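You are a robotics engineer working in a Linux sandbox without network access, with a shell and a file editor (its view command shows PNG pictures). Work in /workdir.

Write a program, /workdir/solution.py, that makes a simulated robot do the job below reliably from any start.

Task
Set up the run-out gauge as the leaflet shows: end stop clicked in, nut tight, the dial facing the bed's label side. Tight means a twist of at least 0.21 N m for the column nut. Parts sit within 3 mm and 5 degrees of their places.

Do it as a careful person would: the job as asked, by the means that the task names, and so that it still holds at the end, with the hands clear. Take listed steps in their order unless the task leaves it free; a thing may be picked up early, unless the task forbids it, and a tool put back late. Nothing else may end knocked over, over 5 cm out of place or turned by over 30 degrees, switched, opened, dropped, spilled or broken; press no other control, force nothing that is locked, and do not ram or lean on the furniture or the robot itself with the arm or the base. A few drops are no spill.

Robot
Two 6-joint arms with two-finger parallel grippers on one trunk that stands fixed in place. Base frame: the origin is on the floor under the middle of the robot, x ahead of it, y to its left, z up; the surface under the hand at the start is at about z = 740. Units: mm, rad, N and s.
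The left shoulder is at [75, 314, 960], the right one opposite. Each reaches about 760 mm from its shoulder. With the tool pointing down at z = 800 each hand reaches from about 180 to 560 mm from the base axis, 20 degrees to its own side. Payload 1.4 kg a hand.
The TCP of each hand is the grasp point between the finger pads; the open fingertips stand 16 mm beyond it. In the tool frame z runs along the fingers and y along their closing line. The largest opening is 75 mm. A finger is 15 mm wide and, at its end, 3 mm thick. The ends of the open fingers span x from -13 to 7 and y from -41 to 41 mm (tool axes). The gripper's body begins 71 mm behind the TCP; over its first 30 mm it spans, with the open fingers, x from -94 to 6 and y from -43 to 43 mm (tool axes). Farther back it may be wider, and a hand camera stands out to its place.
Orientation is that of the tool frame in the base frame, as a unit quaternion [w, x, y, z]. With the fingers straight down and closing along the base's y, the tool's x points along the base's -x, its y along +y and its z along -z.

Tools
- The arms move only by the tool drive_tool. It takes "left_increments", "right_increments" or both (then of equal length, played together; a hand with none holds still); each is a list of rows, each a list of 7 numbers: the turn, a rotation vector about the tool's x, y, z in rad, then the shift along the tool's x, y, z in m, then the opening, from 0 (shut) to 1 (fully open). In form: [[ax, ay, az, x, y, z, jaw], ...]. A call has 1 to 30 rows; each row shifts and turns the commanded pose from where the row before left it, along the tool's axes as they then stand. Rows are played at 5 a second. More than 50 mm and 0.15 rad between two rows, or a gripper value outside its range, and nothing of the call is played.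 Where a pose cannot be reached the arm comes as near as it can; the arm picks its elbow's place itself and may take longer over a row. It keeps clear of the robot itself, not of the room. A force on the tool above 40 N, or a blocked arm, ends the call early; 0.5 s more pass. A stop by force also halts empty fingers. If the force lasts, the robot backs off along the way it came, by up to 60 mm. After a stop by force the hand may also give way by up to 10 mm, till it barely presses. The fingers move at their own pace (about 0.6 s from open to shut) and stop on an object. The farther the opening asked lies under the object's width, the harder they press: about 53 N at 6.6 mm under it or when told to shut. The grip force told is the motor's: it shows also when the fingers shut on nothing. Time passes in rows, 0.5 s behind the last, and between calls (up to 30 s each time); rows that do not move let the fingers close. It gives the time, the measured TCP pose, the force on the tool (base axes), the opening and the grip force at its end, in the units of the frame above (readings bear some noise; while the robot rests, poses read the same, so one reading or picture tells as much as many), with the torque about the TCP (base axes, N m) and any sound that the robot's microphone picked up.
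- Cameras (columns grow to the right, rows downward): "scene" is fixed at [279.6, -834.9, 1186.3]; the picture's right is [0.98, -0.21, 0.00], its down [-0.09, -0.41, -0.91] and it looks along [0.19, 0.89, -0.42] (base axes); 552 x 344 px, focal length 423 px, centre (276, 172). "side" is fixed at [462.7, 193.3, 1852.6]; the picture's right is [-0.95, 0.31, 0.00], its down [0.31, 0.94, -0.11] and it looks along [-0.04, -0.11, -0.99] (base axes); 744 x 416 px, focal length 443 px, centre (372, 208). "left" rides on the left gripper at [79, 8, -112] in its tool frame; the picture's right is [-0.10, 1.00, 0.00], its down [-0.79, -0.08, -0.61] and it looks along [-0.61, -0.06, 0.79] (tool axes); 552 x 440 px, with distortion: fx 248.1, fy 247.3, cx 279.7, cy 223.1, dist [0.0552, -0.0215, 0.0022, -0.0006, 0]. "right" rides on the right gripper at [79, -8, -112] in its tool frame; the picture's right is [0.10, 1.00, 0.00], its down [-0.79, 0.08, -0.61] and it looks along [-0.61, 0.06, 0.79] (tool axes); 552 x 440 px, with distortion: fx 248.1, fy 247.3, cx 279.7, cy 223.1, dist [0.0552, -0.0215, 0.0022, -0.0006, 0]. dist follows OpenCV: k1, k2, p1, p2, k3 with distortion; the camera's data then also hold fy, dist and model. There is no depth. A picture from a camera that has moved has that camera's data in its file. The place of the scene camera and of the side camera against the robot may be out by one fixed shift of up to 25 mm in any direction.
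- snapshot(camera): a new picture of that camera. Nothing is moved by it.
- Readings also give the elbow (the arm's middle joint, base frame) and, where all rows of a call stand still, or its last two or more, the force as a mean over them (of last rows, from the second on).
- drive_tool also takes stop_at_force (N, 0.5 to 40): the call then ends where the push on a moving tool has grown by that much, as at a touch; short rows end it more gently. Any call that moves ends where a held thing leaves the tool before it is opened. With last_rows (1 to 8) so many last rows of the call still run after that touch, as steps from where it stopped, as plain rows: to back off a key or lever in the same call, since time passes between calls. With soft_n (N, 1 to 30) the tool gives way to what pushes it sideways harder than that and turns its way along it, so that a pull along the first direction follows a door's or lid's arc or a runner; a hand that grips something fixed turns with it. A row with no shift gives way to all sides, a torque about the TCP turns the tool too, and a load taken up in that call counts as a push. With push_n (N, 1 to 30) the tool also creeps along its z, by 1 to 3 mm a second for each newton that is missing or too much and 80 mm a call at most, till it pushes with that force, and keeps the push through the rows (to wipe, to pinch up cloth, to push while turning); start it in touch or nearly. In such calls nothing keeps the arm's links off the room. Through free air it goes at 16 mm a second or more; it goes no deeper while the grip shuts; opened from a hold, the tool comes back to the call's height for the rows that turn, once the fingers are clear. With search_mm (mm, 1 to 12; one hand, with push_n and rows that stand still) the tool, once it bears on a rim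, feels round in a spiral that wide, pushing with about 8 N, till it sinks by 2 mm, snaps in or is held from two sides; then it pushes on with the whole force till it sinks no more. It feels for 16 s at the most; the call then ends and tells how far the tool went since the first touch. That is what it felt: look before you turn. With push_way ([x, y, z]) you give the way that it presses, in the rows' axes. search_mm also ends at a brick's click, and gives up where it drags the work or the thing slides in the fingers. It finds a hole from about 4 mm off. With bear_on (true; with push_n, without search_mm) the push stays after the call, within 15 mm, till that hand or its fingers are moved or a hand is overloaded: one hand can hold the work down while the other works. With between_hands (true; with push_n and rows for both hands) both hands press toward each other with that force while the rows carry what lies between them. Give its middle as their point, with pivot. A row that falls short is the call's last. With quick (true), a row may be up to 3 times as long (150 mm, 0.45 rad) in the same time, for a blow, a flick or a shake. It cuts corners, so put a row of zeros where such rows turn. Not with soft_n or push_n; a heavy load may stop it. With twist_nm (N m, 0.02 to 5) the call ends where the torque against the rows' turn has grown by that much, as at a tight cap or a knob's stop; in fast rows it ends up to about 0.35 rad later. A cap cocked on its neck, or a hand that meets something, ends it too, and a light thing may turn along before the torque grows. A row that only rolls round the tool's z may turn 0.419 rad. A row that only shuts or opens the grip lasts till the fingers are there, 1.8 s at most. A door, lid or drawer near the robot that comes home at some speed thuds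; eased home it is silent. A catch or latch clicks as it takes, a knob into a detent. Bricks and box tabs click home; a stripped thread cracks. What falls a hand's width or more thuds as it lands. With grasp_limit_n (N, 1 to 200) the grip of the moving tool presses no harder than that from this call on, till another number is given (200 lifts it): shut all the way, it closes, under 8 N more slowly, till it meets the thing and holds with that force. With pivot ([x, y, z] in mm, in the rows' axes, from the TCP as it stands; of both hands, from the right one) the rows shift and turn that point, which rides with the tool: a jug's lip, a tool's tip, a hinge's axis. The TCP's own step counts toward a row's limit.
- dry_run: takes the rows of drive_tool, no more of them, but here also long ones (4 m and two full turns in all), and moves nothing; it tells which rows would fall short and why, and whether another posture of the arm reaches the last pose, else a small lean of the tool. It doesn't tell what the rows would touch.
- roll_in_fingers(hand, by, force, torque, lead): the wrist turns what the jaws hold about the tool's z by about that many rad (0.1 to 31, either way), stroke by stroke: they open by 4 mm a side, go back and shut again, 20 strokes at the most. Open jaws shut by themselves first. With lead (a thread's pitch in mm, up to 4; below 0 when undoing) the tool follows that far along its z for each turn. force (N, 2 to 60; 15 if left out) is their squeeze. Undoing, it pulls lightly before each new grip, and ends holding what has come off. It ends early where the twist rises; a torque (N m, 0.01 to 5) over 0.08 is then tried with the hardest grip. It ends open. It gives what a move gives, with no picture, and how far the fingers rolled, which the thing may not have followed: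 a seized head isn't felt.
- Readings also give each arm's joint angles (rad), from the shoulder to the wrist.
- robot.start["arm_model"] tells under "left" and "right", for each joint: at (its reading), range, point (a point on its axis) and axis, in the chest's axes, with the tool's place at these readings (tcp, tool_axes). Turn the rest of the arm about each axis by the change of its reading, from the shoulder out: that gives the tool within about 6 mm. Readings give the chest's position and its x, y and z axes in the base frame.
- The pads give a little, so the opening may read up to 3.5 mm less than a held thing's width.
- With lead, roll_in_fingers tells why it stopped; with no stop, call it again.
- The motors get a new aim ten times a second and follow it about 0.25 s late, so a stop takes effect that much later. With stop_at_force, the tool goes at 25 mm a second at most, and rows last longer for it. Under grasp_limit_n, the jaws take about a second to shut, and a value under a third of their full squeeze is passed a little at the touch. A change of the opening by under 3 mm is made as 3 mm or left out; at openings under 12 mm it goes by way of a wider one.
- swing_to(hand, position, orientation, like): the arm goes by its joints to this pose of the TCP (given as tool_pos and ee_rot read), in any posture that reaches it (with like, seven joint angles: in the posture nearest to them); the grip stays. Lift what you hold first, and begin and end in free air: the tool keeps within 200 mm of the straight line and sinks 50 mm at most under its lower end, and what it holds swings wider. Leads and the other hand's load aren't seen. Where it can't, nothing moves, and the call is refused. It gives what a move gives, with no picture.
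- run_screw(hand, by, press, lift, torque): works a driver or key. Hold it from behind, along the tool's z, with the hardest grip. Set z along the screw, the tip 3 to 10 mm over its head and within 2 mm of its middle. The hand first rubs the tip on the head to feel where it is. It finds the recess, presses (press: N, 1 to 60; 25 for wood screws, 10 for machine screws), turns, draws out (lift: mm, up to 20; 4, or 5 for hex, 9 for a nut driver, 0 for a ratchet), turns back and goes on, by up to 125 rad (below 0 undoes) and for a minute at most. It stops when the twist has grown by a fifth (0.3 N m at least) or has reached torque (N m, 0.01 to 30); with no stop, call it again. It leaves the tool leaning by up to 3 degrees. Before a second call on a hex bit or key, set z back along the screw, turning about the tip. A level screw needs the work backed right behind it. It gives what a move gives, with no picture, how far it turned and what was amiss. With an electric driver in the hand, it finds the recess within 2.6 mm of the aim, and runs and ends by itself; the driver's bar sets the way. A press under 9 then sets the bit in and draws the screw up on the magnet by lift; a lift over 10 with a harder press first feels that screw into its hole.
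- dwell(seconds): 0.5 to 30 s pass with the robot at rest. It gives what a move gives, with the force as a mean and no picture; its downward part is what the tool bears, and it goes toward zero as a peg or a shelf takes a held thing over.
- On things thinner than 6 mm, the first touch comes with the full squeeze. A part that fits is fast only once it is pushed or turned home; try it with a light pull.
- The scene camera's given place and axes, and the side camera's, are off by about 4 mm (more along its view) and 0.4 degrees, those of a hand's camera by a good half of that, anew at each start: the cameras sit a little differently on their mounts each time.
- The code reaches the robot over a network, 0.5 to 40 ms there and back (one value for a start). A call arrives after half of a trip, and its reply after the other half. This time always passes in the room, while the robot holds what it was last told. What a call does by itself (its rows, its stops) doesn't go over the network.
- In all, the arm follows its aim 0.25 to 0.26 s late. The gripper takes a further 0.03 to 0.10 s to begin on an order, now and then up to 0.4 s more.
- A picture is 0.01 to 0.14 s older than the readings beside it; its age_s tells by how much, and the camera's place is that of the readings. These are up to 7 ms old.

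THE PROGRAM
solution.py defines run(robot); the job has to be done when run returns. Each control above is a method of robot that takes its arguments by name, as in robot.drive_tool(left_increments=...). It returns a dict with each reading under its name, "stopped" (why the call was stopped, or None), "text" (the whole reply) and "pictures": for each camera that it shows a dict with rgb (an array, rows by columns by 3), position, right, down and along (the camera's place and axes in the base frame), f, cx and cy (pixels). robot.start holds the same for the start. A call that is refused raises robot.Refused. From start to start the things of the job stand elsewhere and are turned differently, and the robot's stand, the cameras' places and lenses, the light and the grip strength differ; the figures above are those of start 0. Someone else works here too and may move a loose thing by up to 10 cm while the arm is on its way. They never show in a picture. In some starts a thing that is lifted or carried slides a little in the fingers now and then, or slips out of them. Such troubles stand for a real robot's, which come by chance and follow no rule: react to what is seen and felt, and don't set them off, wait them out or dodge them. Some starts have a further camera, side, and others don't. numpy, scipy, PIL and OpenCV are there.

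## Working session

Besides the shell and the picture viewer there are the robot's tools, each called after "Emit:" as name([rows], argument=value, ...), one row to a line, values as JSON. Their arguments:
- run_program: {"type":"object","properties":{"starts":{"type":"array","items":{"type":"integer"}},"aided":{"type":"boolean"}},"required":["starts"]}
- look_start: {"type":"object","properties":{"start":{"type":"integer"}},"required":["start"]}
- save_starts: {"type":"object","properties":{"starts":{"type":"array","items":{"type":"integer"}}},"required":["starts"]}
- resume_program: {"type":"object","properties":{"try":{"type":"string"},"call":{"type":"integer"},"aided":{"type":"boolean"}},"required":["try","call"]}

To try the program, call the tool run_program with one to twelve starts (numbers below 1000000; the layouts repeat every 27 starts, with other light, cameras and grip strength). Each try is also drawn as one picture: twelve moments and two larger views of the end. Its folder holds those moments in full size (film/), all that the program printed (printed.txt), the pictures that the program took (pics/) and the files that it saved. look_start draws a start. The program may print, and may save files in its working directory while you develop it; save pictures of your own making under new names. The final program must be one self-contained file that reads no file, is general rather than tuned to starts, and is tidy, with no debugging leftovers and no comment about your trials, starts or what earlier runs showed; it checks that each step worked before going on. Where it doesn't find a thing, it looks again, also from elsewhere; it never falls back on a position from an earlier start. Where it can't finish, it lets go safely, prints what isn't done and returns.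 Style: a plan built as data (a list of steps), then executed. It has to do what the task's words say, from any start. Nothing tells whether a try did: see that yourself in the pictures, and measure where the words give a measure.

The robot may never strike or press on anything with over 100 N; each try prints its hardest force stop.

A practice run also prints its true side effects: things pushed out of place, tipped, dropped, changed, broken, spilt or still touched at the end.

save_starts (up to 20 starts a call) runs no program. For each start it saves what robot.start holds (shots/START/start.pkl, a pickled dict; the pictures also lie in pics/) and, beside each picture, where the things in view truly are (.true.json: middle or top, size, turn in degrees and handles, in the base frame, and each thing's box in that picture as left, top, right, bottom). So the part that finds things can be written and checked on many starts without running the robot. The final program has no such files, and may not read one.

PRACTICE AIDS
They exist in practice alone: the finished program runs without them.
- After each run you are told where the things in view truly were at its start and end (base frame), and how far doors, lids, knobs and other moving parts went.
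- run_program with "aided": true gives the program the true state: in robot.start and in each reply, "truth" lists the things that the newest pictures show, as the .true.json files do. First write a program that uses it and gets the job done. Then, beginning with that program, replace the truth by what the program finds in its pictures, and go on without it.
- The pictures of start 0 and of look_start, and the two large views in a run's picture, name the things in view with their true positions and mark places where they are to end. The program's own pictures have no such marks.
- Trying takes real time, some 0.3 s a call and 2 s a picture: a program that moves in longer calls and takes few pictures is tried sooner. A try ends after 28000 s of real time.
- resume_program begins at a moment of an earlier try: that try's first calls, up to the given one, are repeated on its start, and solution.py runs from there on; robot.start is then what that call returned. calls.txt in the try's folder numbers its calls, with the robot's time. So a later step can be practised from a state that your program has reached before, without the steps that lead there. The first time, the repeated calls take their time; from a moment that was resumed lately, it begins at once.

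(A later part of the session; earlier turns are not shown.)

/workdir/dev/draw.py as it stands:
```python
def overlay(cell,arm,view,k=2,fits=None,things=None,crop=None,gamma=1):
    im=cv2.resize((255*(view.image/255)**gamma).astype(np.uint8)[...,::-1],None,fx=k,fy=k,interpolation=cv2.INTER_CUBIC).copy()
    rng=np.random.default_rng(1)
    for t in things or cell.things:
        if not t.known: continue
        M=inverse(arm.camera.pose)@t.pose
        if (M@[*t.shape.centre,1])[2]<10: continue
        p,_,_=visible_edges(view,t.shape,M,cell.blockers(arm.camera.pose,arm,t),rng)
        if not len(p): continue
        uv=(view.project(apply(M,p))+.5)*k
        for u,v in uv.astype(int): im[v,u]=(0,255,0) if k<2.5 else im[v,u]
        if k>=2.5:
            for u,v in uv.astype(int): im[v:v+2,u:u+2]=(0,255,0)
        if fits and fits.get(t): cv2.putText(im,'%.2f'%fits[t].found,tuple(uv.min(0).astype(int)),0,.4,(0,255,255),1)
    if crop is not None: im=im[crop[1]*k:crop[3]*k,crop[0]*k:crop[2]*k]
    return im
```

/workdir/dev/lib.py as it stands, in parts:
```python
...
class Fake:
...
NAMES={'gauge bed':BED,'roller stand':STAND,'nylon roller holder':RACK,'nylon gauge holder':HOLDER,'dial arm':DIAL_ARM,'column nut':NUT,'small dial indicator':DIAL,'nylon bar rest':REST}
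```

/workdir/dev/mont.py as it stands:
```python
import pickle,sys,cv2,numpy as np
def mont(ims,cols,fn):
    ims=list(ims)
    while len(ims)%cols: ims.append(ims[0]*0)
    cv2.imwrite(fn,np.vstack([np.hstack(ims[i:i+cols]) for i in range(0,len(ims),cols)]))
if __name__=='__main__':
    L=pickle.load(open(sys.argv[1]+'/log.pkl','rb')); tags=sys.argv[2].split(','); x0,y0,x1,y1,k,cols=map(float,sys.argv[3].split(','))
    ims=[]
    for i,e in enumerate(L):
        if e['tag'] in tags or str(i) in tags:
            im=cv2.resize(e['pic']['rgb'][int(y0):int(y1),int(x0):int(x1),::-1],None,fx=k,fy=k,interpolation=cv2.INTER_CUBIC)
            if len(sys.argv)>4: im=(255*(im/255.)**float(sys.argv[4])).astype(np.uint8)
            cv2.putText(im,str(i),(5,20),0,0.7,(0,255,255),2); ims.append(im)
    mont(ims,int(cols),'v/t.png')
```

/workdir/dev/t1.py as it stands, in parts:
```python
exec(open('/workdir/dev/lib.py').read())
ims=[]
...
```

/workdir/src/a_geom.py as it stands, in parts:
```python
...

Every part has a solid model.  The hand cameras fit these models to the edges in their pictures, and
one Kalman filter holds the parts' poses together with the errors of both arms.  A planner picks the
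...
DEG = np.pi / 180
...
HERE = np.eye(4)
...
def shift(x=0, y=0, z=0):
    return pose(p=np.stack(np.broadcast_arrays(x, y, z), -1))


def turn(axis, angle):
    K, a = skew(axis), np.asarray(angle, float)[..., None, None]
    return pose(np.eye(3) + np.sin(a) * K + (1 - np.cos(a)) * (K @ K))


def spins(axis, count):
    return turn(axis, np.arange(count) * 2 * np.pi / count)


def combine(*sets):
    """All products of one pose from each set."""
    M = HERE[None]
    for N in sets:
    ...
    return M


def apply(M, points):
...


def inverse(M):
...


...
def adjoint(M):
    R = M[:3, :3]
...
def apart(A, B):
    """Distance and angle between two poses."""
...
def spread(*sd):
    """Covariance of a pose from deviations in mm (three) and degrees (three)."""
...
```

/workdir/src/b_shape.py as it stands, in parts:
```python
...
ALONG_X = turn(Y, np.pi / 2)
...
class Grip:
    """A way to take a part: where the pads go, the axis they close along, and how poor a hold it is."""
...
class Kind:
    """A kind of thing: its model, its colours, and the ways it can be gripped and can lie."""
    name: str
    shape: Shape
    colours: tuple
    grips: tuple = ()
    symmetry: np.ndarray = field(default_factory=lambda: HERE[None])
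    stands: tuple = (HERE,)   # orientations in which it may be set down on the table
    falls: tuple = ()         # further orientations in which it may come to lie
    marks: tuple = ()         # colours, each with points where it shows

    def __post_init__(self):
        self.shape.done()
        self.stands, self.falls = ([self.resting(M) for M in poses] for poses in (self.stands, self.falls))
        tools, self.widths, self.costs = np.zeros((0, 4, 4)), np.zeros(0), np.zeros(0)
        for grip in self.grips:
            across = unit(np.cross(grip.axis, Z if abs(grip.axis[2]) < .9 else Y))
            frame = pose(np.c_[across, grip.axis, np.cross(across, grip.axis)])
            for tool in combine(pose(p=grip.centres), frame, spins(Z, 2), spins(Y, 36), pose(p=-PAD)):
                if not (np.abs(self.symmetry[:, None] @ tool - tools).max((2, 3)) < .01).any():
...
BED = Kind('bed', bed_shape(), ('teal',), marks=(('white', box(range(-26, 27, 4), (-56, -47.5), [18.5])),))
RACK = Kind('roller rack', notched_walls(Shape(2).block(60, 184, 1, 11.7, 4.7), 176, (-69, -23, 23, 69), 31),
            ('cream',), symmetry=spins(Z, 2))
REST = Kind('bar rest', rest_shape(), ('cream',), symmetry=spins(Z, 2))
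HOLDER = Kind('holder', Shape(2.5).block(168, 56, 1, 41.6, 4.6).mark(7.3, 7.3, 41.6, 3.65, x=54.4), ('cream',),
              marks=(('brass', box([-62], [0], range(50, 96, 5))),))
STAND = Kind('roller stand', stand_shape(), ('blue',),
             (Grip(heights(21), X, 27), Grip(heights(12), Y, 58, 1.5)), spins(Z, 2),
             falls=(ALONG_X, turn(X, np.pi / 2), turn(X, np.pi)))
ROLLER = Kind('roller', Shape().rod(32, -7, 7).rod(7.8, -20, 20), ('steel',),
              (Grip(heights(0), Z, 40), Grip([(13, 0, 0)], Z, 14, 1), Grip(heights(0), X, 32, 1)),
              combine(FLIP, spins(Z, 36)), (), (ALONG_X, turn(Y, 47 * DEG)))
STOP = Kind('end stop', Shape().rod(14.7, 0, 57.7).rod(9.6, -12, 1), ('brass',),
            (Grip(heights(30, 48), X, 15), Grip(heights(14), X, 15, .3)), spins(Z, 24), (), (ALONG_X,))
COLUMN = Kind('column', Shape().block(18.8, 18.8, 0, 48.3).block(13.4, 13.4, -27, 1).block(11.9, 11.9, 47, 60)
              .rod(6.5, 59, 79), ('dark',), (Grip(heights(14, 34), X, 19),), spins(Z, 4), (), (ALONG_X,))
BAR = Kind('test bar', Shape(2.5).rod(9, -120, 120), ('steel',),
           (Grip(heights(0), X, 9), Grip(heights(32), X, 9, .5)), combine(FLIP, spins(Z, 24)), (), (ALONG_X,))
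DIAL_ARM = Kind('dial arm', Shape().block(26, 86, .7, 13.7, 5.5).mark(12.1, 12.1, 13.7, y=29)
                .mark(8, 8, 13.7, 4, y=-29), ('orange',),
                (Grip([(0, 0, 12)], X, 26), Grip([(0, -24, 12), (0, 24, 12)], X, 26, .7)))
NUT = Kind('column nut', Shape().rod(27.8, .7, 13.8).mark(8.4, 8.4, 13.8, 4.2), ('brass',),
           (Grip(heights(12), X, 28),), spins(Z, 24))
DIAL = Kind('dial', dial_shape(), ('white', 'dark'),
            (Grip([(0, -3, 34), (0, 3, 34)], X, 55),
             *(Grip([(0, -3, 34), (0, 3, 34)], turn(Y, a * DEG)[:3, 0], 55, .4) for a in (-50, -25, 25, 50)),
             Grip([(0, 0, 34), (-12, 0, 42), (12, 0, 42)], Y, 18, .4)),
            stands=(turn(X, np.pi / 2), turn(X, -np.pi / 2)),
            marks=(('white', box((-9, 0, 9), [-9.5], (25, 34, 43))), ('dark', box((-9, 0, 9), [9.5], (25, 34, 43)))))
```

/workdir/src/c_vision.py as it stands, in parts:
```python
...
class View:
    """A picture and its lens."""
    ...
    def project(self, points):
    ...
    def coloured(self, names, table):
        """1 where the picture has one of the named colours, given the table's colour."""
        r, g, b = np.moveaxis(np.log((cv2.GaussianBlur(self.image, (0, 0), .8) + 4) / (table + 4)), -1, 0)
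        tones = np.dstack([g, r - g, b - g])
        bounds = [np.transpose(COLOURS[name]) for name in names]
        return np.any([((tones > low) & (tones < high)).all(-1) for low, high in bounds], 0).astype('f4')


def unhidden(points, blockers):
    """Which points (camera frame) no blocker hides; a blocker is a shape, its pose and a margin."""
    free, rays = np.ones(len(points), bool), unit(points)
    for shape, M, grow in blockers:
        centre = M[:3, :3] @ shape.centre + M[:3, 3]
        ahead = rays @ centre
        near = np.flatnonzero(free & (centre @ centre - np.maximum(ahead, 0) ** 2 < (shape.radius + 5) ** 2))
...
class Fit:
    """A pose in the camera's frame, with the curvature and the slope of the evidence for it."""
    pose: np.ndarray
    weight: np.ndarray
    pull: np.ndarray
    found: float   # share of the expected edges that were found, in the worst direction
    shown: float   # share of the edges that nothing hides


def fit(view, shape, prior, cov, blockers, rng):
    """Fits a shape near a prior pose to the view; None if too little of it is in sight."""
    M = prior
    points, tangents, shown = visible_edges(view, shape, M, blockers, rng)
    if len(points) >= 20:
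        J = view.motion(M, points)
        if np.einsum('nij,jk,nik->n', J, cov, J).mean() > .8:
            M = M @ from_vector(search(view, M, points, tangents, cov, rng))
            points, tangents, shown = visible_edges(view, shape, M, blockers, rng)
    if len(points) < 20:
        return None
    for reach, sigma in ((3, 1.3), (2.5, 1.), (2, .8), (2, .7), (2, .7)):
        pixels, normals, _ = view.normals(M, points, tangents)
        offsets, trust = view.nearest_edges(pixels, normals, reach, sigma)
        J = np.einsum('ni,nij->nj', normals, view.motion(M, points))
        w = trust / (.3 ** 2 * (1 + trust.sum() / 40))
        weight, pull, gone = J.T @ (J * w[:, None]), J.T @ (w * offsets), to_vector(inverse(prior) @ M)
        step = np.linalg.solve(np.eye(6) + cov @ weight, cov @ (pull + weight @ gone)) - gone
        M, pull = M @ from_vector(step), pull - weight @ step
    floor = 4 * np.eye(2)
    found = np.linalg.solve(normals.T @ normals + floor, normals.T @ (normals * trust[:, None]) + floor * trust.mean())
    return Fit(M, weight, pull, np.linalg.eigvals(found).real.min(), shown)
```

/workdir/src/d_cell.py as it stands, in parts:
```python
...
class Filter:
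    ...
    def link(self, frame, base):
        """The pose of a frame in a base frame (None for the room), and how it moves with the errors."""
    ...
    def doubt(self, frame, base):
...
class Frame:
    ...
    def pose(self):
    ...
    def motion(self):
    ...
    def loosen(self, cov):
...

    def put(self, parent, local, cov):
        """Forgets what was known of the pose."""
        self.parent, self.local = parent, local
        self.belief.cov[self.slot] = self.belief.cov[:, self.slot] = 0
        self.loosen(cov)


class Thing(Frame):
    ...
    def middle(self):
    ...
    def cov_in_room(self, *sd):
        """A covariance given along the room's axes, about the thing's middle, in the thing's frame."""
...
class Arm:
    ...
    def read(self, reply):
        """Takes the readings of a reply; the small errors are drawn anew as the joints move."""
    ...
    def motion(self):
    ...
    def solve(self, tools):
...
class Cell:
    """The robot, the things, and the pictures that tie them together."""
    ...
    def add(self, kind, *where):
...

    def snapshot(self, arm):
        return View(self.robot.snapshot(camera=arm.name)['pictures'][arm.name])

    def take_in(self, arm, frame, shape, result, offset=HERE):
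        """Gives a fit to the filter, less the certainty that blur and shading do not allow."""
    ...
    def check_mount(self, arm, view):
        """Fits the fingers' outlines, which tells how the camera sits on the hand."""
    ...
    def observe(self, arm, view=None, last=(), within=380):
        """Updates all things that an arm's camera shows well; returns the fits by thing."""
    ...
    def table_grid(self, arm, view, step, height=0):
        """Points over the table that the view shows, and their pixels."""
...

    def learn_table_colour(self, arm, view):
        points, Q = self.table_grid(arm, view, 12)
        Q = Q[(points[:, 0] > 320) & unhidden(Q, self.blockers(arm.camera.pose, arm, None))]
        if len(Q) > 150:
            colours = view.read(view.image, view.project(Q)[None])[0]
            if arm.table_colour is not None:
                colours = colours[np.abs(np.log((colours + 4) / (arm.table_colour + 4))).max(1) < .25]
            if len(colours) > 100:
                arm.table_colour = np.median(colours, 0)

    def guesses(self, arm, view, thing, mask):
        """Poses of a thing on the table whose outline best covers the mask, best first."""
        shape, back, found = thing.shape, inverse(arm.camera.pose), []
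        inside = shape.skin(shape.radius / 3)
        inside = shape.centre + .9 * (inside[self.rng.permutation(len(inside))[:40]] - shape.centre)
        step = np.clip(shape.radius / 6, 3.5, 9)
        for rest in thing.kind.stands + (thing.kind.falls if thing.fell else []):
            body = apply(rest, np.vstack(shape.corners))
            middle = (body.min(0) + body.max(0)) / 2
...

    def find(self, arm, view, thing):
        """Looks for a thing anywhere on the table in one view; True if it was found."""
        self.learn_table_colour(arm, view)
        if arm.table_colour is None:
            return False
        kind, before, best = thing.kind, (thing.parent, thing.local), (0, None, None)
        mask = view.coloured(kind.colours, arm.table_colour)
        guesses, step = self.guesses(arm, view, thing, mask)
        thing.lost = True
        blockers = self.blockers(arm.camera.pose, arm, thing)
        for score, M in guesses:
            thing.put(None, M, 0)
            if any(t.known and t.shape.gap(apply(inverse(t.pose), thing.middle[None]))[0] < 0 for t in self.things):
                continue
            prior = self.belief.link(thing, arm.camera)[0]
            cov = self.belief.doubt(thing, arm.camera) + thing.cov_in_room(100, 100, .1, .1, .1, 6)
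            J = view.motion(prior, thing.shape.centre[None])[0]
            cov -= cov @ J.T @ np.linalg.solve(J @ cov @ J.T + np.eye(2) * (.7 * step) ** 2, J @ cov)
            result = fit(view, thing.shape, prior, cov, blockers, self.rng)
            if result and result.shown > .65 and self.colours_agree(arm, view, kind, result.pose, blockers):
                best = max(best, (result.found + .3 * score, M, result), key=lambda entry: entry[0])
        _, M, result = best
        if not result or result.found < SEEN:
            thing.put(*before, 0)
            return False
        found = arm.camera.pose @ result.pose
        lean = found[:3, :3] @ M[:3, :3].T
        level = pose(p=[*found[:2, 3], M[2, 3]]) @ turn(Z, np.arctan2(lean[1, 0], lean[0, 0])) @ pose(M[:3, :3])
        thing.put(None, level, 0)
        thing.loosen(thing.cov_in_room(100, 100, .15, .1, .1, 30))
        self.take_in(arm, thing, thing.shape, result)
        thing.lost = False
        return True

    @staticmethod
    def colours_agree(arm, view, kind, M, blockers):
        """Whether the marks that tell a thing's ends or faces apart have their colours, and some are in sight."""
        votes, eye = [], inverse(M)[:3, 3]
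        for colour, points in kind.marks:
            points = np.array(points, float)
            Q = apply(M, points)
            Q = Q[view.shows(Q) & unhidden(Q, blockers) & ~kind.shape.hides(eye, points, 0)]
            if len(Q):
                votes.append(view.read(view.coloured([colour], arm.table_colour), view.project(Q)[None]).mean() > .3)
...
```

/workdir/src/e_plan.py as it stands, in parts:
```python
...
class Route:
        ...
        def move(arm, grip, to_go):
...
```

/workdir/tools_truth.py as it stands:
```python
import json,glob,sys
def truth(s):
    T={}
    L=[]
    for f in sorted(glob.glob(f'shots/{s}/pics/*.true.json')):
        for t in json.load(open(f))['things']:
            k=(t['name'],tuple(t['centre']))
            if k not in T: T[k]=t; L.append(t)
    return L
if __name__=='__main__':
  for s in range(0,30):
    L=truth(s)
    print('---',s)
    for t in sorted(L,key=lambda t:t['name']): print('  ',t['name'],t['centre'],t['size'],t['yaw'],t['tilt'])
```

Emit:
run_program(starts=[0,10,13,19,23])

```text
start 0: the program ran to its end; ended at 29 s after 19 calls; force stops 0; side effects: none; picture: runs/011_start0/film.png
truly, at the start (base frame, mm): gauge bed middle [497.0, 118.0, 763.0], turned 91.0 degrees; roller stand middle [622.0, 320.0, 760.0], turned -115.0 degrees; roller stand middle [556.0, 424.0, 760.0], turned 101.0 degrees; steel roller middle [372.0, 329.0, 775.0], turned -92.0 degrees; steel roller middle [418.0, 328.0, 775.0], turned -92.0 degrees; steel roller middle [464.0, 326.0, 775.0], turned -92.0 degrees; steel roller middle [510.0, 324.0, 775.0], turned -92.0 degrees; square column middle [660.0, -135.0, 808.0], turned -96.0 degrees; test bar middle [355.0, 86.0, 764.0], turned -76.0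 degrees; dial arm middle [453.0, -106.0, 747.0], turned 96.0 degrees; small dial indicator middle [526.0, -355.0, 749.0], turned 144.0 degrees; brass end stop middle [666.0, -73.0, 805.0], turned -96.0 degrees; column nut middle [465.0, -266.0, 747.0], turned 81.0 degrees; nylon bar rest middle [355.0, 86.0, 753.0], turned -76.0 degrees; nylon roller holder middle [441.0, 327.0, 760.0], turned -92.0 degrees; nylon gauge holder middle [660.0, -135.0, 761.0], turned -96.0 degrees
truly, at the end (base frame, mm): gauge bed middle [497.0, 118.0, 763.0], turned 91.0 degrees; roller stand middle [622.0, 320.0, 760.0], turned -115.0 degrees; roller stand middle [556.0, 424.0, 760.0], turned 101.0 degrees; steel roller middle [372.0, 329.0, 775.0], turned -92.0 degrees; steel roller middle [418.0, 328.0, 775.0], turned -92.0 degrees; steel roller middle [464.0, 326.0, 775.0], turned -92.0 degrees; steel roller middle [510.0, 324.0, 775.0], turned -92.0 degrees; square column middle [660.0, -135.0, 808.0], turned -96.0 degrees; test bar middle [355.0, 86.0, 764.0], turned -76.0 degrees; dial arm middle [453.0, -106.0, 747.0], turned 96.0 degrees; small dial indicator middle [526.0, -355.0, 749.0], turned 144.0 degrees; brass end stop middle [666.0, -73.0, 805.0], turned -96.0 degrees; column nut middle [465.0, -266.0, 747.0], turned 81.0 degrees; nylon bar rest middle [355.0, 86.0, 753.0], turned -76.0 degrees; nylon roller holder middle [441.0, 327.0, 760.0], turned -92.0 degrees; nylon gauge holder middle [660.0, -135.0, 761.0], turned -96.0 degrees
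left 340 330 True [386.08 328.32 943.25] [-0.2   0.07 -0.98] 1.7
left 560 330 True [515.11 342.41 946.96] [ 0.21 -0.   -0.98] 0.8
left 580 90 True [534.95 173.57 943.2 ] [ 0.2  -0.07 -0.98] 3.7
left 340 90 True [354.77 178.58 945.87] [-0.16 -0.13 -0.98] 0.9
right 340 330 True [ 334.72 -188.34  927.41] [-0.07 -0.4  -0.91] 0.9
right 560 330 True [ 518.87 -263.89  948.41] [ 0.21  0.   -0.98] 1.1
right 580 90 True [495.25 -84.91 931.98] [ 0.31  0.26 -0.92] 1.1
right 340 90 True [316.71 -36.92 952.75] [ 0. -0. -1.] 0.8
done
.
.

start 10: the program ran to its end; ended at 28 s after 19 calls; force stops 0; side effects: none; picture: runs/011_start10/film.png
truly, at the start (base frame, mm): gauge bed middle [471.0, 3.0, 763.0], turned -83.0 degrees; roller stand middle [343.0, 291.0, 760.0], turned -88.0 degrees; roller stand middle [413.0, 413.0, 760.0], turned 122.0 degrees; steel roller middle [428.0, 255.0, 775.0], turned -113.0 degrees; steel roller middle [471.0, 237.0, 775.0], turned -113.0 degrees; steel roller middle [513.0, 219.0, 775.0], turned -113.0 degrees; steel roller middle [556.0, 201.0, 775.0], turned -113.0 degrees; square column middle [510.0, -325.0, 808.0], turned -92.0 degrees; test bar middle [312.0, -52.0, 764.0], turned -92.0 degrees; dial arm middle [608.0, -181.0, 747.0], turned -172.0 degrees; small dial indicator middle [327.0, -328.0, 749.0], turned -97.0 degrees; brass end stop middle [513.0, -263.0, 805.0], turned -92.0 degrees; column nut middle [437.0, -248.0, 747.0], turned 75.0 degrees; nylon bar rest middle [312.0, -52.0, 753.0], turned -92.0 degrees; nylon gauge holder middle [510.0, -325.0, 761.0], turned -92.0 degrees; nylon roller holder middle [492.0, 228.0, 760.0], turned -113.0 degrees
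truly, at the end (base frame, mm): gauge bed middle [471.0, 3.0, 763.0], turned -83.0 degrees; roller stand middle [343.0, 291.0, 760.0], turned -88.0 degrees; roller stand middle [413.0, 413.0, 760.0], turned 122.0 degrees; steel roller middle [428.0, 255.0, 775.0], turned -113.0 degrees; steel roller middle [471.0, 237.0, 775.0], turned -113.0 degrees; steel roller middle [513.0, 219.0, 775.0], turned -113.0 degrees; steel roller middle [556.0, 201.0, 775.0], turned -113.0 degrees; square column middle [510.0, -325.0, 808.0], turned -92.0 degrees; test bar middle [312.0, -52.0, 764.0], turned -92.0 degrees; dial arm middle [608.0, -181.0, 747.0], turned -172.0 degrees; small dial indicator middle [327.0, -328.0, 749.0], turned -97.0 degrees; brass end stop middle [513.0, -263.0, 805.0], turned -92.0 degrees; column nut middle [437.0, -248.0, 747.0], turned 75.0 degrees; nylon bar rest middle [312.0, -52.0, 753.0], turned -92.0 degrees; nylon roller holder middle [492.0, 228.0, 760.0], turned -113.0 degrees; nylon gauge holder middle [510.0, -325.0, 761.0], turned -92.0 degrees
left 340 330 True [384.88 327.92 942.77] [-0.2   0.07 -0.98] 1.6
left 560 330 True [519.5  341.21 947.49] [ 0.22  0.   -0.98] 0.8
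left 580 90 True [531.96 173.56 942.95] [ 0.19 -0.07 -0.98] 3.4
left 340 90 True [354.57 179.87 946.48] [-0.16 -0.13 -0.98] 1.0
right 340 330 True [ 369.54 -235.55  943.78] [-0.17 -0.13 -0.98] 1.2
right 560 330 True [ 518.39 -263.99  951.01] [ 0.21  0.   -0.98] 0.9
right 580 90 True [494.92 -86.02 929.69] [ 0.31  0.26 -0.92] 1.2
right 340 90 True [315.04 -34.31 953.14] [-0.   -0.01 -1.  ] 1.0
done
.
.

start 13: the program ran to its end; ended at 30 s after 19 calls; force stops 0; side effects: none; picture: runs/011_start13/film.png
truly, at the start (base frame, mm): gauge bed middle [482.0, 115.0, 763.0], turned -85.0 degrees; roller stand middle [303.0, 260.0, 760.0], turned -29.0 degrees; roller stand middle [259.0, 398.0, 760.0], turned 82.0 degrees; steel roller middle [400.0, 340.0, 775.0], turned -90.0 degrees; steel roller middle [446.0, 340.0, 775.0], turned -90.0 degrees; steel roller middle [492.0, 341.0, 775.0], turned -90.0 degrees; steel roller middle [538.0, 341.0, 775.0], turned -90.0 degrees; square column middle [442.0, -164.0, 808.0], turned -97.0 degrees; test bar middle [322.0, 86.0, 764.0], turned -94.0 degrees; dial arm middle [688.0, -244.0, 747.0], turned -144.0 degrees; small dial indicator middle [332.0, -192.0, 749.0], turned 158.0 degrees; brass end stop middle [449.0, -103.0, 805.0], turned -97.0 degrees; column nut middle [531.0, -179.0, 747.0], turned -105.0 degrees; nylon roller holder middle [469.0, 340.0, 760.0], turned -90.0 degrees; nylon bar rest middle [322.0, 86.0, 753.0], turned -94.0 degrees; long spacer middle [433.0, -491.0, 751.0], turned -83.0 degrees
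truly, at the end (base frame, mm): gauge bed middle [482.0, 115.0, 763.0], turned -85.0 degrees; roller stand middle [303.0, 260.0, 760.0], turned -29.0 degrees; roller stand middle [259.0, 398.0, 760.0], turned 82.0 degrees; steel roller middle [400.0, 340.0, 775.0], turned -90.0 degrees; steel roller middle [446.0, 340.0, 775.0], turned -90.0 degrees; steel roller middle [492.0, 341.0, 775.0], turned -90.0 degrees; steel roller middle [538.0, 341.0, 775.0], turned -90.0 degrees; square column middle [442.0, -164.0, 808.0], turned -97.0 degrees; test bar middle [322.0, 86.0, 764.0], turned -94.0 degrees; dial arm middle [688.0, -244.0, 747.0], turned -144.0 degrees; small dial indicator middle [332.0, -192.0, 749.0], turned 158.0 degrees; brass end stop middle [449.0, -103.0, 805.0], turned -97.0 degrees; column nut middle [531.0, -179.0, 747.0], turned -105.0 degrees; nylon bar rest middle [322.0, 86.0, 753.0], turned -94.0 degrees; nylon gauge holder middle [442.0, -164.0, 761.0], turned -97.0 degrees; nylon roller holder middle [469.0, 340.0, 760.0], turned -90.0 degrees
left 340 330 True [386.18 327.19 943.15] [-0.2   0.07 -0.98] 1.5
left 560 330 True [517.2  342.5  946.63] [ 0.21  0.   -0.98] 0.8
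left 580 90 True [534.06 172.07 942.81] [ 0.19 -0.08 -0.98] 3.5
left 340 90 True [353.26 179.18 946.49] [-0.16 -0.13 -0.98] 0.9
right 340 330 True [ 336.81 -188.    927.29] [-0.07 -0.4  -0.91] 1.3
right 560 330 True [ 517.58 -264.19  949.03] [ 0.21  0.   -0.98] 1.2
right 580 90 True [495.73 -85.42 930.58] [ 0.31  0.26 -0.92] 1.3
right 340 90 True [315.94 -35.21 952.04] [-0.01 -0.   -1.  ] 1.0
done
.
.

start 19: the program ran to its end; ended at 27 s after 18 calls; force stops 0; side effects: none; picture: runs/011_start19/film.png
truly, at the start (base frame, mm): gauge bed middle [435.0, -2.0, 763.0], turned -79.0 degrees; roller stand middle [283.0, 239.0, 760.0], turned -16.0 degrees; roller stand middle [467.0, 349.0, 760.0], turned 118.0 degrees; steel roller middle [400.0, 224.0, 775.0], turned -87.0 degrees; steel roller middle [446.0, 227.0, 775.0], turned -87.0 degrees; steel roller middle [492.0, 229.0, 775.0], turned -87.0 degrees; steel roller middle [538.0, 231.0, 775.0], turned -87.0 degrees; square column middle [456.0, -315.0, 808.0], turned -121.0 degrees; test bar middle [294.0, -22.0, 764.0], turned -86.0 degrees; dial arm middle [238.0, -209.0, 747.0], turned -7.0 degrees; small dial indicator middle [330.0, -431.0, 749.0], turned -27.0 degrees; brass end stop middle [488.0, -262.0, 805.0], turned -121.0 degrees; column nut middle [263.0, -370.0, 747.0], turned -176.0 degrees; nylon bar rest middle [294.0, -22.0, 753.0], turned -86.0 degrees; nylon gauge holder middle [456.0, -315.0, 761.0], turned -121.0 degrees; nylon roller holder middle [469.0, 228.0, 760.0], turned -87.0 degrees
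truly, at the end (base frame, mm): gauge bed middle [435.0, -2.0, 763.0], turned -79.0 degrees; roller stand middle [283.0, 239.0, 760.0], turned -16.0 degrees; roller stand middle [467.0, 349.0, 760.0], turned 118.0 degrees; steel roller middle [400.0, 224.0, 775.0], turned -87.0 degrees; steel roller middle [446.0, 227.0, 775.0], turned -87.0 degrees; steel roller middle [492.0, 229.0, 775.0], turned -87.0 degrees; steel roller middle [538.0, 231.0, 775.0], turned -87.0 degrees; square column middle [456.0, -315.0, 808.0], turned -121.0 degrees; test bar middle [294.0, -22.0, 764.0], turned -86.0 degrees; dial arm middle [238.0, -209.0, 747.0], turned -7.0 degrees; small dial indicator middle [330.0, -431.0, 749.0], turned -27.0 degrees; brass end stop middle [488.0, -262.0, 805.0], turned -121.0 degrees; column nut middle [263.0, -370.0, 747.0], turned -176.0 degrees; nylon bar rest middle [294.0, -22.0, 753.0], turned -86.0 degrees; nylon roller holder middle [469.0, 228.0, 760.0], turned -87.0 degrees; nylon gauge holder middle [456.0, -315.0, 761.0], turned -121.0 degrees
left 340 330 True [386.27 328.32 942.75] [-0.2   0.07 -0.98] 1.4
left 560 330 True [516.6  342.51 946.34] [ 0.21  0.   -0.98] 0.8
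left 580 90 True [523.24 155.01 943.68] [ 0.2  -0.   -0.98] 2.7
left 340 90 True [352.95 179.45 946.79] [-0.16 -0.13 -0.98] 0.9
right 340 330 True [ 369.12 -234.95  942.48] [-0.16 -0.14 -0.98] 1.3
right 560 330 True [ 518.69 -264.49  949.91] [ 0.21  0.   -0.98] 0.8
right 580 90 True [496.46 -85.11 932.57] [ 0.31  0.26 -0.92] 1.3
right 340 90 True [314.51 -39.01 952.79] [-0. -0. -1.] 0.9
done
.
.

start 23: the program ran to its end; ended at 29 s after 19 calls; force stops 0; side effects: none; picture: runs/011_start23/film.png
truly, at the start (base frame, mm): gauge bed middle [378.0, 225.0, 763.0], turned 80.0 degrees; roller stand middle [302.0, 537.0, 760.0], turned 69.0 degrees; roller stand middle [209.0, 509.0, 760.0], turned -156.0 degrees; steel roller middle [277.0, 441.0, 775.0], turned -87.0 degrees; steel roller middle [323.0, 444.0, 775.0], turned -87.0 degrees; steel roller middle [369.0, 446.0, 775.0], turned -87.0 degrees; steel roller middle [415.0, 449.0, 775.0], turned -87.0 degrees; square column middle [523.0, -89.0, 808.0], turned -82.0 degrees; test bar middle [209.0, 252.0, 764.0], turned -95.0 degrees; dial arm middle [327.0, -75.0, 747.0], turned -33.0 degrees; small dial indicator middle [471.0, -55.0, 749.0], turned 167.0 degrees; brass end stop middle [515.0, -28.0, 805.0], turned -82.0 degrees; column nut middle [269.0, 5.0, 747.0], turned 121.0 degrees; nylon roller holder middle [346.0, 445.0, 760.0], turned -87.0 degrees; nylon bar rest middle [209.0, 252.0, 753.0], turned -95.0 degrees; nylon gauge holder middle [523.0, -89.0, 761.0], turned -82.0 degrees
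truly, at the end (base frame, mm): gauge bed middle [378.0, 225.0, 763.0], turned 80.0 degrees; roller stand middle [302.0, 537.0, 760.0], turned 69.0 degrees; roller stand middle [209.0, 509.0, 760.0], turned -156.0 degrees; steel roller middle [277.0, 441.0, 775.0], turned -87.0 degrees; steel roller middle [323.0, 444.0, 775.0], turned -87.0 degrees; steel roller middle [369.0, 446.0, 775.0], turned -87.0 degrees; steel roller middle [415.0, 449.0, 775.0], turned -87.0 degrees; square column middle [523.0, -89.0, 808.0], turned -82.0 degrees; test bar middle [209.0, 252.0, 764.0], turned -95.0 degrees; dial arm middle [327.0, -75.0, 747.0], turned -33.0 degrees; small dial indicator middle [471.0, -55.0, 749.0], turned 167.0 degrees; brass end stop middle [515.0, -28.0, 805.0], turned -82.0 degrees; column nut middle [269.0, 5.0, 747.0], turned 121.0 degrees; nylon bar rest middle [209.0, 252.0, 753.0], turned -95.0 degrees; nylon gauge holder middle [523.0, -89.0, 761.0], turned -82.0 degrees; nylon roller holder middle [346.0, 445.0, 760.0], turned -87.0 degrees
left 340 330 True [386.57 327.73 942.25] [-0.2   0.07 -0.98] 1.4
left 560 330 True [519.69 343.2  944.99] [ 0.21  0.   -0.98] 0.8
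left 580 90 True [531.87 171.17 944.75] [ 0.19 -0.07 -0.98] 3.5
left 340 90 True [356.6  217.59 934.08] [-0.2  -0.35 -0.91] 1.2
right 340 330 True [ 334.11 -189.24  929.54] [-0.07 -0.4  -0.91] 1.1
right 560 330 True [ 516.84 -263.3   945.54] [ 0.21 -0.   -0.98] 1.1
right 580 90 True [500.15 -85.51 930.43] [ 0.31  0.26 -0.91] 1.2
right 340 90 True [315.13 -37.   955.27] [-0.  0. -1.] 0.9
done
.
.
```

```bash
cd /workdir; cat >> dev/lib.py <<'E'
def load_log(d):
    L=[]; f=open(glob.glob(f'/workdir/runs/{d}*/log.pkl')[0],'rb')
    while True:
        try: L.append(pickle.load(f))
        except Exception: return L
def decode(r):
    r=dict(r)
    if r.get('pictures'): r['pictures']={c:{**p,'rgb':cv2.imdecode(p['rgb'],1)} for c,p in r['pictures'].items()}
    return r
class Start:
    def __init__(s,L): s.start=decode(L[0][2])
E
cat > dev/t2.py <<'E'
exec(open('/workdir/dev/lib.py').read())
ims=[]
for d in sys.argv[1:]:
    L=load_log(d); n=int(glob.glob(f'/workdir/runs/{d}*')[0].split('start')[1]); cell=Cell(Start(L)); T=[t for t in truth(n%27) if t['name'] in NAMES]
    for k in (BED,RACK,HOLDER,REST,STAND,STAND,DIAL,DIAL_ARM,NUT):
        th=cell.add(k)
        if k is RACK:
            for y in (-69,-23,23,69): cell.add(ROLLER,th,shift(0,y,35)@ALONG_X,spread(.5,.5,.5,1,1,0))
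        if k is HOLDER: cell.add(COLUMN,th,shift(z=42),spread(.5,.5,.3,1,1,2)); cell.add(STOP,th,shift(-62,0,42),spread(.5,.5,.3,1,1,0))
        if k is REST: cell.add(BAR,th,shift(z=24.5)@ALONG_X,spread(.5,.5,3,.5,.5,0))
    t0=time.time(); i=0; out=[]
    for name,kw,r in L[1:]:
        if name!='snapshot':
            for a in cell.arms: a.read(r)
            continue
        arm=cell.arms[kw['camera']=='right']; view=View(decode(r)['pictures'][arm.name]); cell.check_mount(arm,view)
        fits=cell.observe(arm,view,within=520)
        for th in cell.things:
            if th.lost and cell.find(arm,view,th): out.append('%d:%s'%(i,th.kind.name))
        ims.append(overlay(cell,arm,view,1,fits)[:340]); i+=1
    print(d,out,'%.1fs'%(time.time()-t0))
    print('   ',[(th.kind.name,int(min([np.linalg.norm(np.array(t['centre'][:2])-th.middle[:2]) for t in T if NAMES[t['name']] is th.kind],default=-1)) if th.known else 'LOST') for th in cell.things if not th.parent])
mont(ims[:9],3,'v/t.png')
E
export OMP_NUM_THREADS=1; python dev/t2.py 010_start1
```

```text
010_start1 ['0:roller stand', '0:roller stand', '2:bed', '3:roller rack', '4:dial', '4:dial arm', '4:column nut', '5:holder', '7:bar rest'] 7.7s
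    [('bed', 5), ('roller rack', 7), ('holder', 7), ('bar rest', 2), ('roller stand', 7), ('roller stand', 7), ('dial', 42), ('dial arm', 6), ('column nut', 4)]
```

View /workdir/v/t.png

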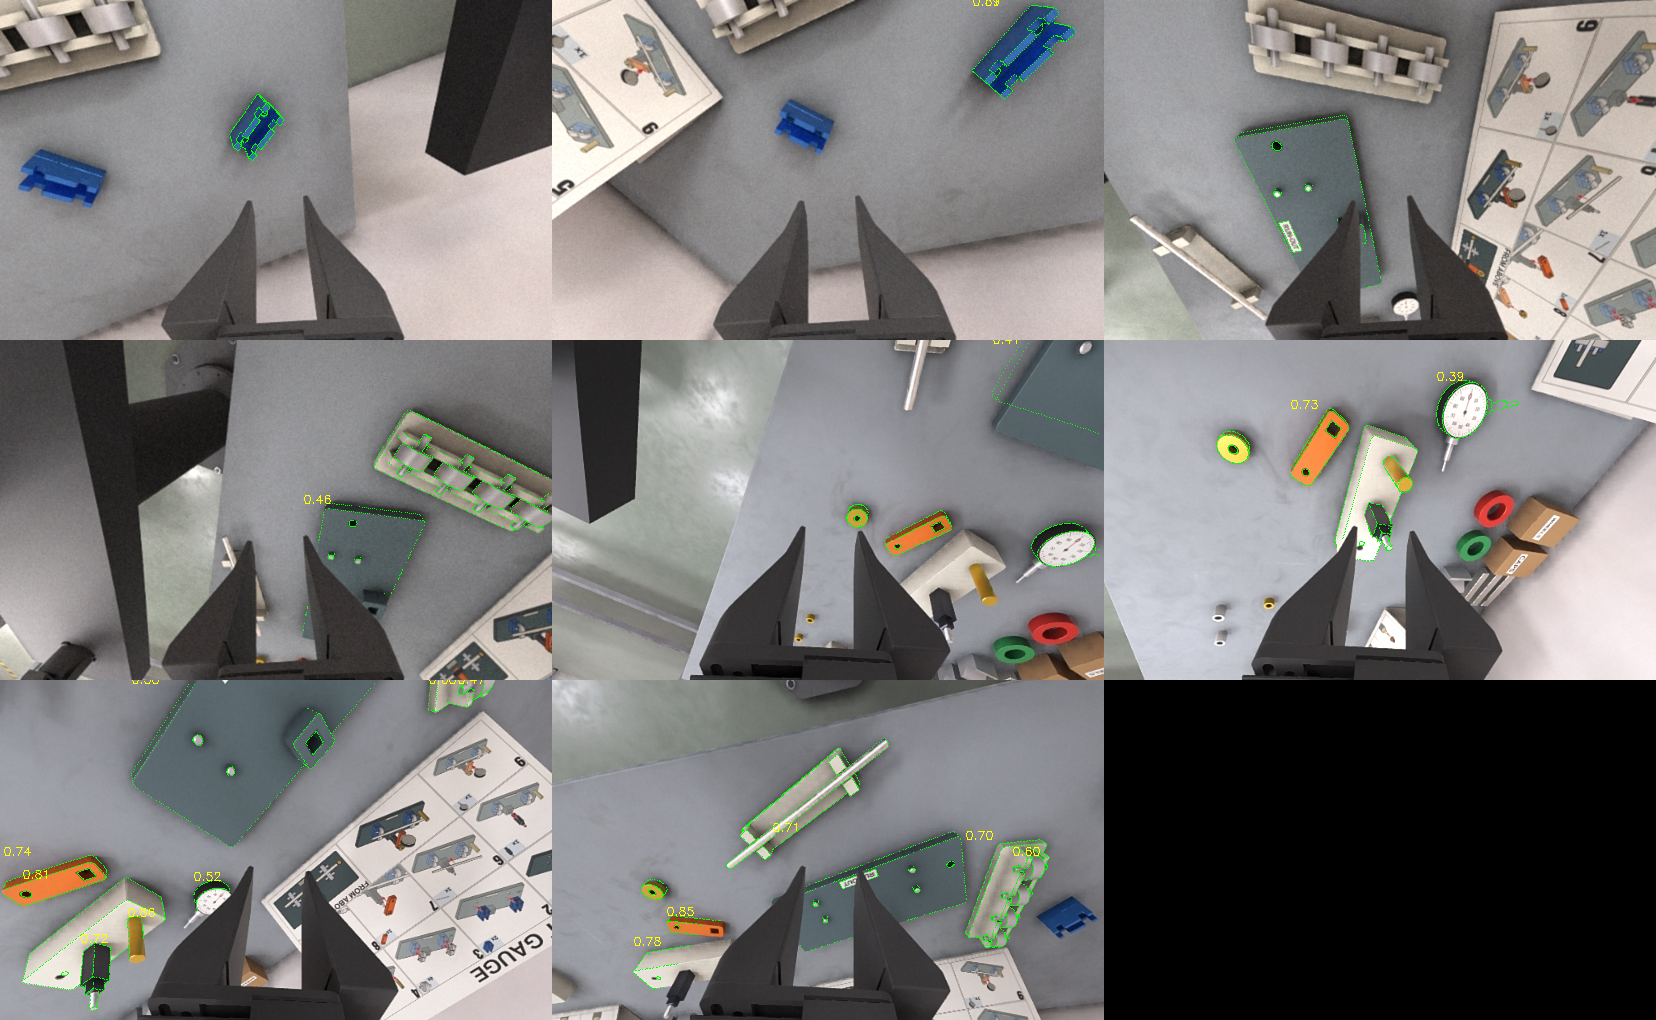

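```bash
cd /workdir; python - <<'E'
p='src/b_shape.py'; s=open(p).read()
s=s.replace("""    marks: tuple = ()         # colours, each with points where it shows
""","""    marks: tuple = ()         # colours, each with points where it shows
    twins: tuple = ()         # turns after which it looks nearly the same
""")
s=s.replace("""(Grip([(0, 0, 12)], X, 26), Grip([(0, -24, 12), (0, 24, 12)], X, 26, .7)))""","""(Grip([(0, 0, 12)], X, 26), Grip([(0, -24, 12), (0, 24, 12)], X, 26, .7)), twins=spins(Z, 2))""")
s=s.replace("""            stands=(turn(X, np.pi / 2), turn(X, -np.pi / 2)),
""","""            stands=(turn(X, np.pi / 2), turn(X, -np.pi / 2)), twins=combine(shift(z=34), spins(Y, 30), shift(z=-34)),
""")
open(p,'w').write(s)

p='src/c_vision.py'; s=open(p).read()
s=s.replace("""    shown: float   # share of the edges that nothing hides
""","""    shown: float   # share of the edges that nothing hides
    score: float   # share of the expected edges that were found, in all
""")
s=s.replace("np.linalg.eigvals(found).real.min(), shown)","np.linalg.eigvals(found).real.min(), shown, trust.mean())")
s=s.replace("""        return np.any([((tones > low) & (tones < high)).all(-1) for low, high in bounds], 0).astype('f4')
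""","""        return np.any([((tones > low) & (tones < high)).all(-1) for low, high in bounds], 0).astype('f4')

    def erase(self, mask, shape, M):
        \"\"\"Clears a shape's silhouette in a mask.\"\"\"
        for corners in shape.corners:
            Q = apply(M, corners)
            if Q[:, 2].min() > 20:
                cv2.fillConvexPoly(mask, cv2.convexHull(self.project(Q).round().astype('i4')), 0)
""")
open(p,'w').write(s)

p='src/d_cell.py'; s=open(p).read()
s=s.replace("""    def put(self, parent, local, cov):""","""    def move(self, M):
        \"\"\"Moves the frame by M, given in its own axes.\"\"\"
        A, cov = adjoint(inverse(M)), self.belief.cov
        self.local = self.local @ M
        cov[self.slot] = A @ cov[self.slot]
        cov[:, self.slot] = cov[:, self.slot] @ A.T

    def put(self, parent, local, cov):""")
a=s.index("    def learn_table_colour"); b=s.index("    def guesses")
s=s[:a]+'''    def learn_table_colour(self, arm, view):
        """Takes the commonest colour where the table should be, if it is a grey."""
        points, Q = self.table_grid(arm, view, 14)
        Q = Q[(points[:, 0] > 280) & unhidden(Q, self.blockers(arm.camera.pose, arm, None))]
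        if len(Q) > 100:
            colours = view.read(cv2.blur(view.image, (3, 3)), view.project(Q)[None])[0]
            tones = np.log(colours + 4) @ np.array([[0, 1, 0], [4, -4, 0], [0, -4, 4]]).T
            alike = np.abs(tones[:, None] - tones[::4]).max(-1) < .15
            arm.table_colour = np.median(colours[alike[:, alike.sum(0).argmax()]], 0)

'''+s[b:]
a=s.index("    def find(self"); b=s.index("    @staticmethod\n    def colours_agree")
s=s[:a]+'''    def find(self, arm, view, thing):
        """Looks for a lost thing anywhere on the table in one view; True if it was found."""
        kind, before, best = thing.kind, (thing.parent, thing.local), (0, None, None)
        mask, blockers = view.coloured(kind.colours, arm.table_colour), self.blockers(arm.camera.pose, arm, thing)
        for shape, M, _ in blockers:
            view.erase(mask, shape, M)
        guesses, step = self.guesses(arm, view, thing, mask)
        for score, M in guesses:
            thing.put(None, M, 0)
            prior = self.belief.link(thing, arm.camera)[0]
            cov = self.belief.doubt(thing, arm.camera) + thing.cov_in_room(100, 100, .1, .1, .1, 6)
            J = view.motion(prior, thing.shape.centre[None])[0]
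            cov -= cov @ J.T @ np.linalg.solve(J @ cov @ J.T + np.eye(2) * (.7 * step) ** 2, J @ cov)
            result = fit(view, thing.shape, prior, cov, blockers, self.rng)
            if result and result.shown > .65 and self.colours_agree(arm, view, kind, result.pose, blockers):
                best = max(best, (result.found + .3 * score, M, result), key=lambda entry: entry[0])
        _, M, result = best
        if not result or result.found < SEEN:
            thing.put(*before, 0)
            return False
        found = arm.camera.pose @ result.pose
        lean = found[:3, :3] @ M[:3, :3].T
        level = pose(p=[*found[:2, 3], M[2, 3]]) @ turn(Z, np.arctan2(lean[1, 0], lean[0, 0])) @ pose(M[:3, :3])
        thing.put(None, level, 0)
        thing.loosen(thing.cov_in_room(100, 100, .15, .1, .1, 30))
        self.take_in(arm, thing, thing.shape, result)
        thing.lost = False
        self.tell_from_twins(arm, view, thing)
        return True

    def tell_from_twins(self, arm, view, thing):
        """Turns a thing on the table to whichever of its look-alike poses fits the view best."""
        M, blockers = inverse(arm.camera.pose) @ thing.pose, self.blockers(arm.camera.pose, arm, thing)
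        cov = thing.cov_in_room(1, 1, .3, .3, .3, 5)
        fits = [fit(view, thing.shape, M @ twin, cov, blockers, self.rng) for twin in thing.kind.twins]
        scores = [result.score if result and result.shown > .8 else 0 for result in fits]
        if fits and scores[0] and np.argmax(scores):
            thing.move(thing.kind.twins[np.argmax(scores)])
            thing.loosen(thing.cov_in_room(3, 3, 0, 0, 0, 10))
            self.take_in(arm, thing, thing.shape, fits[np.argmax(scores)])

    def scan(self, arm):
        """Takes a picture, updates what is known, and looks in it for what is lost."""
        view = self.snapshot(arm)
        self.observe(arm, view, within=520)
        self.learn_table_colour(arm, view)
        for thing in self.things:
            if thing.lost and arm.table_colour is not None:
                self.find(arm, view, thing)

'''+s[b:]
open(p,'w').write(s)
E
cat > dev/t1.py <<'E'
exec(open('/workdir/dev/lib.py').read())
from collections import defaultdict
S=defaultdict(list); last={}
_t=Cell.take_in
def ti(self,arm,frame,shape,result,offset=HERE): last[frame]=result; _t(self,arm,frame,shape,result,offset)
Cell.take_in=ti
SEEN=.3
for n in map(int,sys.argv[1:]):
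  T=[t for t in truth(n) if t['name'] in NAMES]
  for ai in (0,1):
    cell=Cell(Fake(n)); arm=cell.arms[ai]
    for k in (BED,RACK,HOLDER,REST,STAND,STAND,DIAL,DIAL_ARM,NUT): cell.add(k)
    view=View(cell.robot.start['pictures'][arm.name]); cell.check_mount(arm,view); cell.learn_table_colour(arm,view)
    if arm.table_colour is None: print('no colour',n,ai); continue
    for th in cell.things:
        if cell.find(arm,view,th):
            c=[(np.linalg.norm(np.array(t['centre'][:2])-th.middle[:2]),t) for t in T if NAMES[t['name']] is th.kind]
            d,t=min(c,key=lambda e:e[0],default=(999,None)); r=last[th]; ok=d<60
            if ok:
                M=turn(Z,t['yaw']*DEG)@(th.kind.stands[0] if th.kind is not DIAL else DIAL.stands[1]@(turn(Z,np.pi) if n%27 in(19,22) else HERE))
                a=min(apart(M@s,th.pose)[1] for s in th.kind.symmetry)/DEG
            S[th.kind.name].append(('%d%s'%(n,arm.name[0]),round(r.found,2),'ok' if ok and a<15 else 'turn%.0f'%a if ok else 'FALSE%s'%th.middle[:2].round()))
for k,v in S.items():
    f=sorted(e[1] for e in v if e[2]=='ok'); print(k,len(f),np.percentile(f,[0,10,50,90]),[(a,float(b),c) for a,b,c in v if c!='ok'])
E
export OMP_NUM_THREADS=1; (python dev/t1.py $(seq 0 19) > v/a.txt & python dev/t1.py $(seq 20 39) > v/b.txt; wait); cat v/a.txt v/b.txt
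```

```text
roller stand 34 [0.39 0.45 0.59 0.68] []
bar rest 21 [0.4  0.44 0.56 0.62] [('4l', 0.42, 'FALSE[398. 187.]'), ('6l', 0.47, 'FALSE[348.  25.]')]
dial 7 [0.36 0.37 0.46 0.57] [('0r', 0.52, 'turn103'), ('1r', 0.47, 'turn177'), ('2r', 0.65, 'turn88'), ('11r', 0.62, 'turn159'), ('14r', 0.52, 'FALSE[ 539. -417.]'), ('15l', 0.44, 'turn104'), ('19r', 0.48, 'turn175')]
dial arm 15 [0.48 0.57 0.83 0.86] []
column nut 22 [0.51 0.57 0.64 0.68] []
bed 18 [0.38 0.44 0.56 0.66] []
roller rack 12 [0.34 0.38 0.49 0.55] [('4l', 0.32, 'FALSE[552. 404.]'), ('11r', 0.42, 'FALSE[562. 277.]'), ('16l', 0.36, 'FALSE[420. 330.]'), ('17l', 0.36, 'FALSE[440. 146.]')]
holder 3 [0.64 0.65 0.7  0.76] [('13r', 0.66, 'FALSE[ 423. -152.]')]
bed 19 [0.32 0.48 0.62 0.7 ] []
bar rest 24 [0.36 0.45 0.55 0.59] [('30l', 0.6, 'FALSE[318.  64.]')]
roller stand 36 [0.45 0.48 0.6  0.7 ] [('38r', 0.31, 'turn40')]
roller rack 10 [0.32 0.37 0.47 0.57] [('26l', 0.4, 'FALSE[474. 191.]'), ('30l', 0.72, 'FALSE[478. 307.]'), ('34r', 0.46, 'FALSE[589. 268.]')]
dial 8 [0.44 0.47 0.52 0.65] [('27l', 0.35, 'FALSE[737. 221.]'), ('27r', 0.43, 'turn122'), ('28r', 0.54, 'turn19'), ('30l', 0.35, 'FALSE[663. 315.]'), ('30r', 0.63, 'FALSE[ 476. -214.]'), ('32l', 0.34, 'FALSE[691. 370.]'), ('33r', 0.56, 'turn28'), ('34r', 0.43, 'turn113'), ('37r', 0.43, 'turn111')]
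dial arm 21 [0.53 0.67 0.77 0.85] [('33r', 0.62, 'turn180')]
column nut 18 [0.43 0.49 0.6  0.67] [('22r', 0.31, 'FALSE[ 516. -541.]')]
holder 1 [0.68 0.68 0.68 0.68] [('38r', 0.34, 'FALSE[ 534. -171.]')]
```

```bash
cd /workdir; cat > dev/t3.py <<'E'
exec(open('/workdir/dev/lib.py').read())
SEEN=.3; ims=[]
K={k.name.split()[-1]:k for k in NAMES.values()}
for tag in sys.argv[1:]:
    a,kn=tag.split(':'); n,ai=int(a[:-1]),int(a[-1]=='r')
    cell=Cell(Fake(n)); arm=cell.arms[ai]
    for k in (BED,RACK,HOLDER,REST,STAND,STAND,DIAL,DIAL_ARM,NUT): cell.add(k)
    view=View(cell.robot.start['pictures'][arm.name]); cell.check_mount(arm,view); cell.learn_table_colour(arm,view)
    for th in cell.things: cell.find(arm,view,th)
    th=[t for t in cell.things if t.kind is K[kn]][0]
    u,v=view.project(apply(inverse(arm.camera.pose),th.middle[None]))[0].astype(int); h=50 if kn=='dial' else 75
    u,v=np.clip(u,h,552-h),np.clip(v,h,440-h)
    im=cv2.resize(overlay(cell,arm,view,3,things=[th],crop=(u-h,v-h,u+h,v+h)),(250,250),interpolation=cv2.INTER_AREA); cv2.putText(im,tag,(3,15),0,.5,(0,255,255),1); ims.append(im)
mont(ims,6,'v/t.png')
E
export OMP_NUM_THREADS=1; python dev/t3.py 0r:dial 1r:dial 2r:dial 11r:dial 14r:dial 19r:dial 27l:dial 30l:dial 34r:dial 4l:rest 6l:rest 4l:rack 11r:rack 16l:rack 17l:rack 26l:rack 34r:rack 38r:holder
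```

```text
(no output)
```

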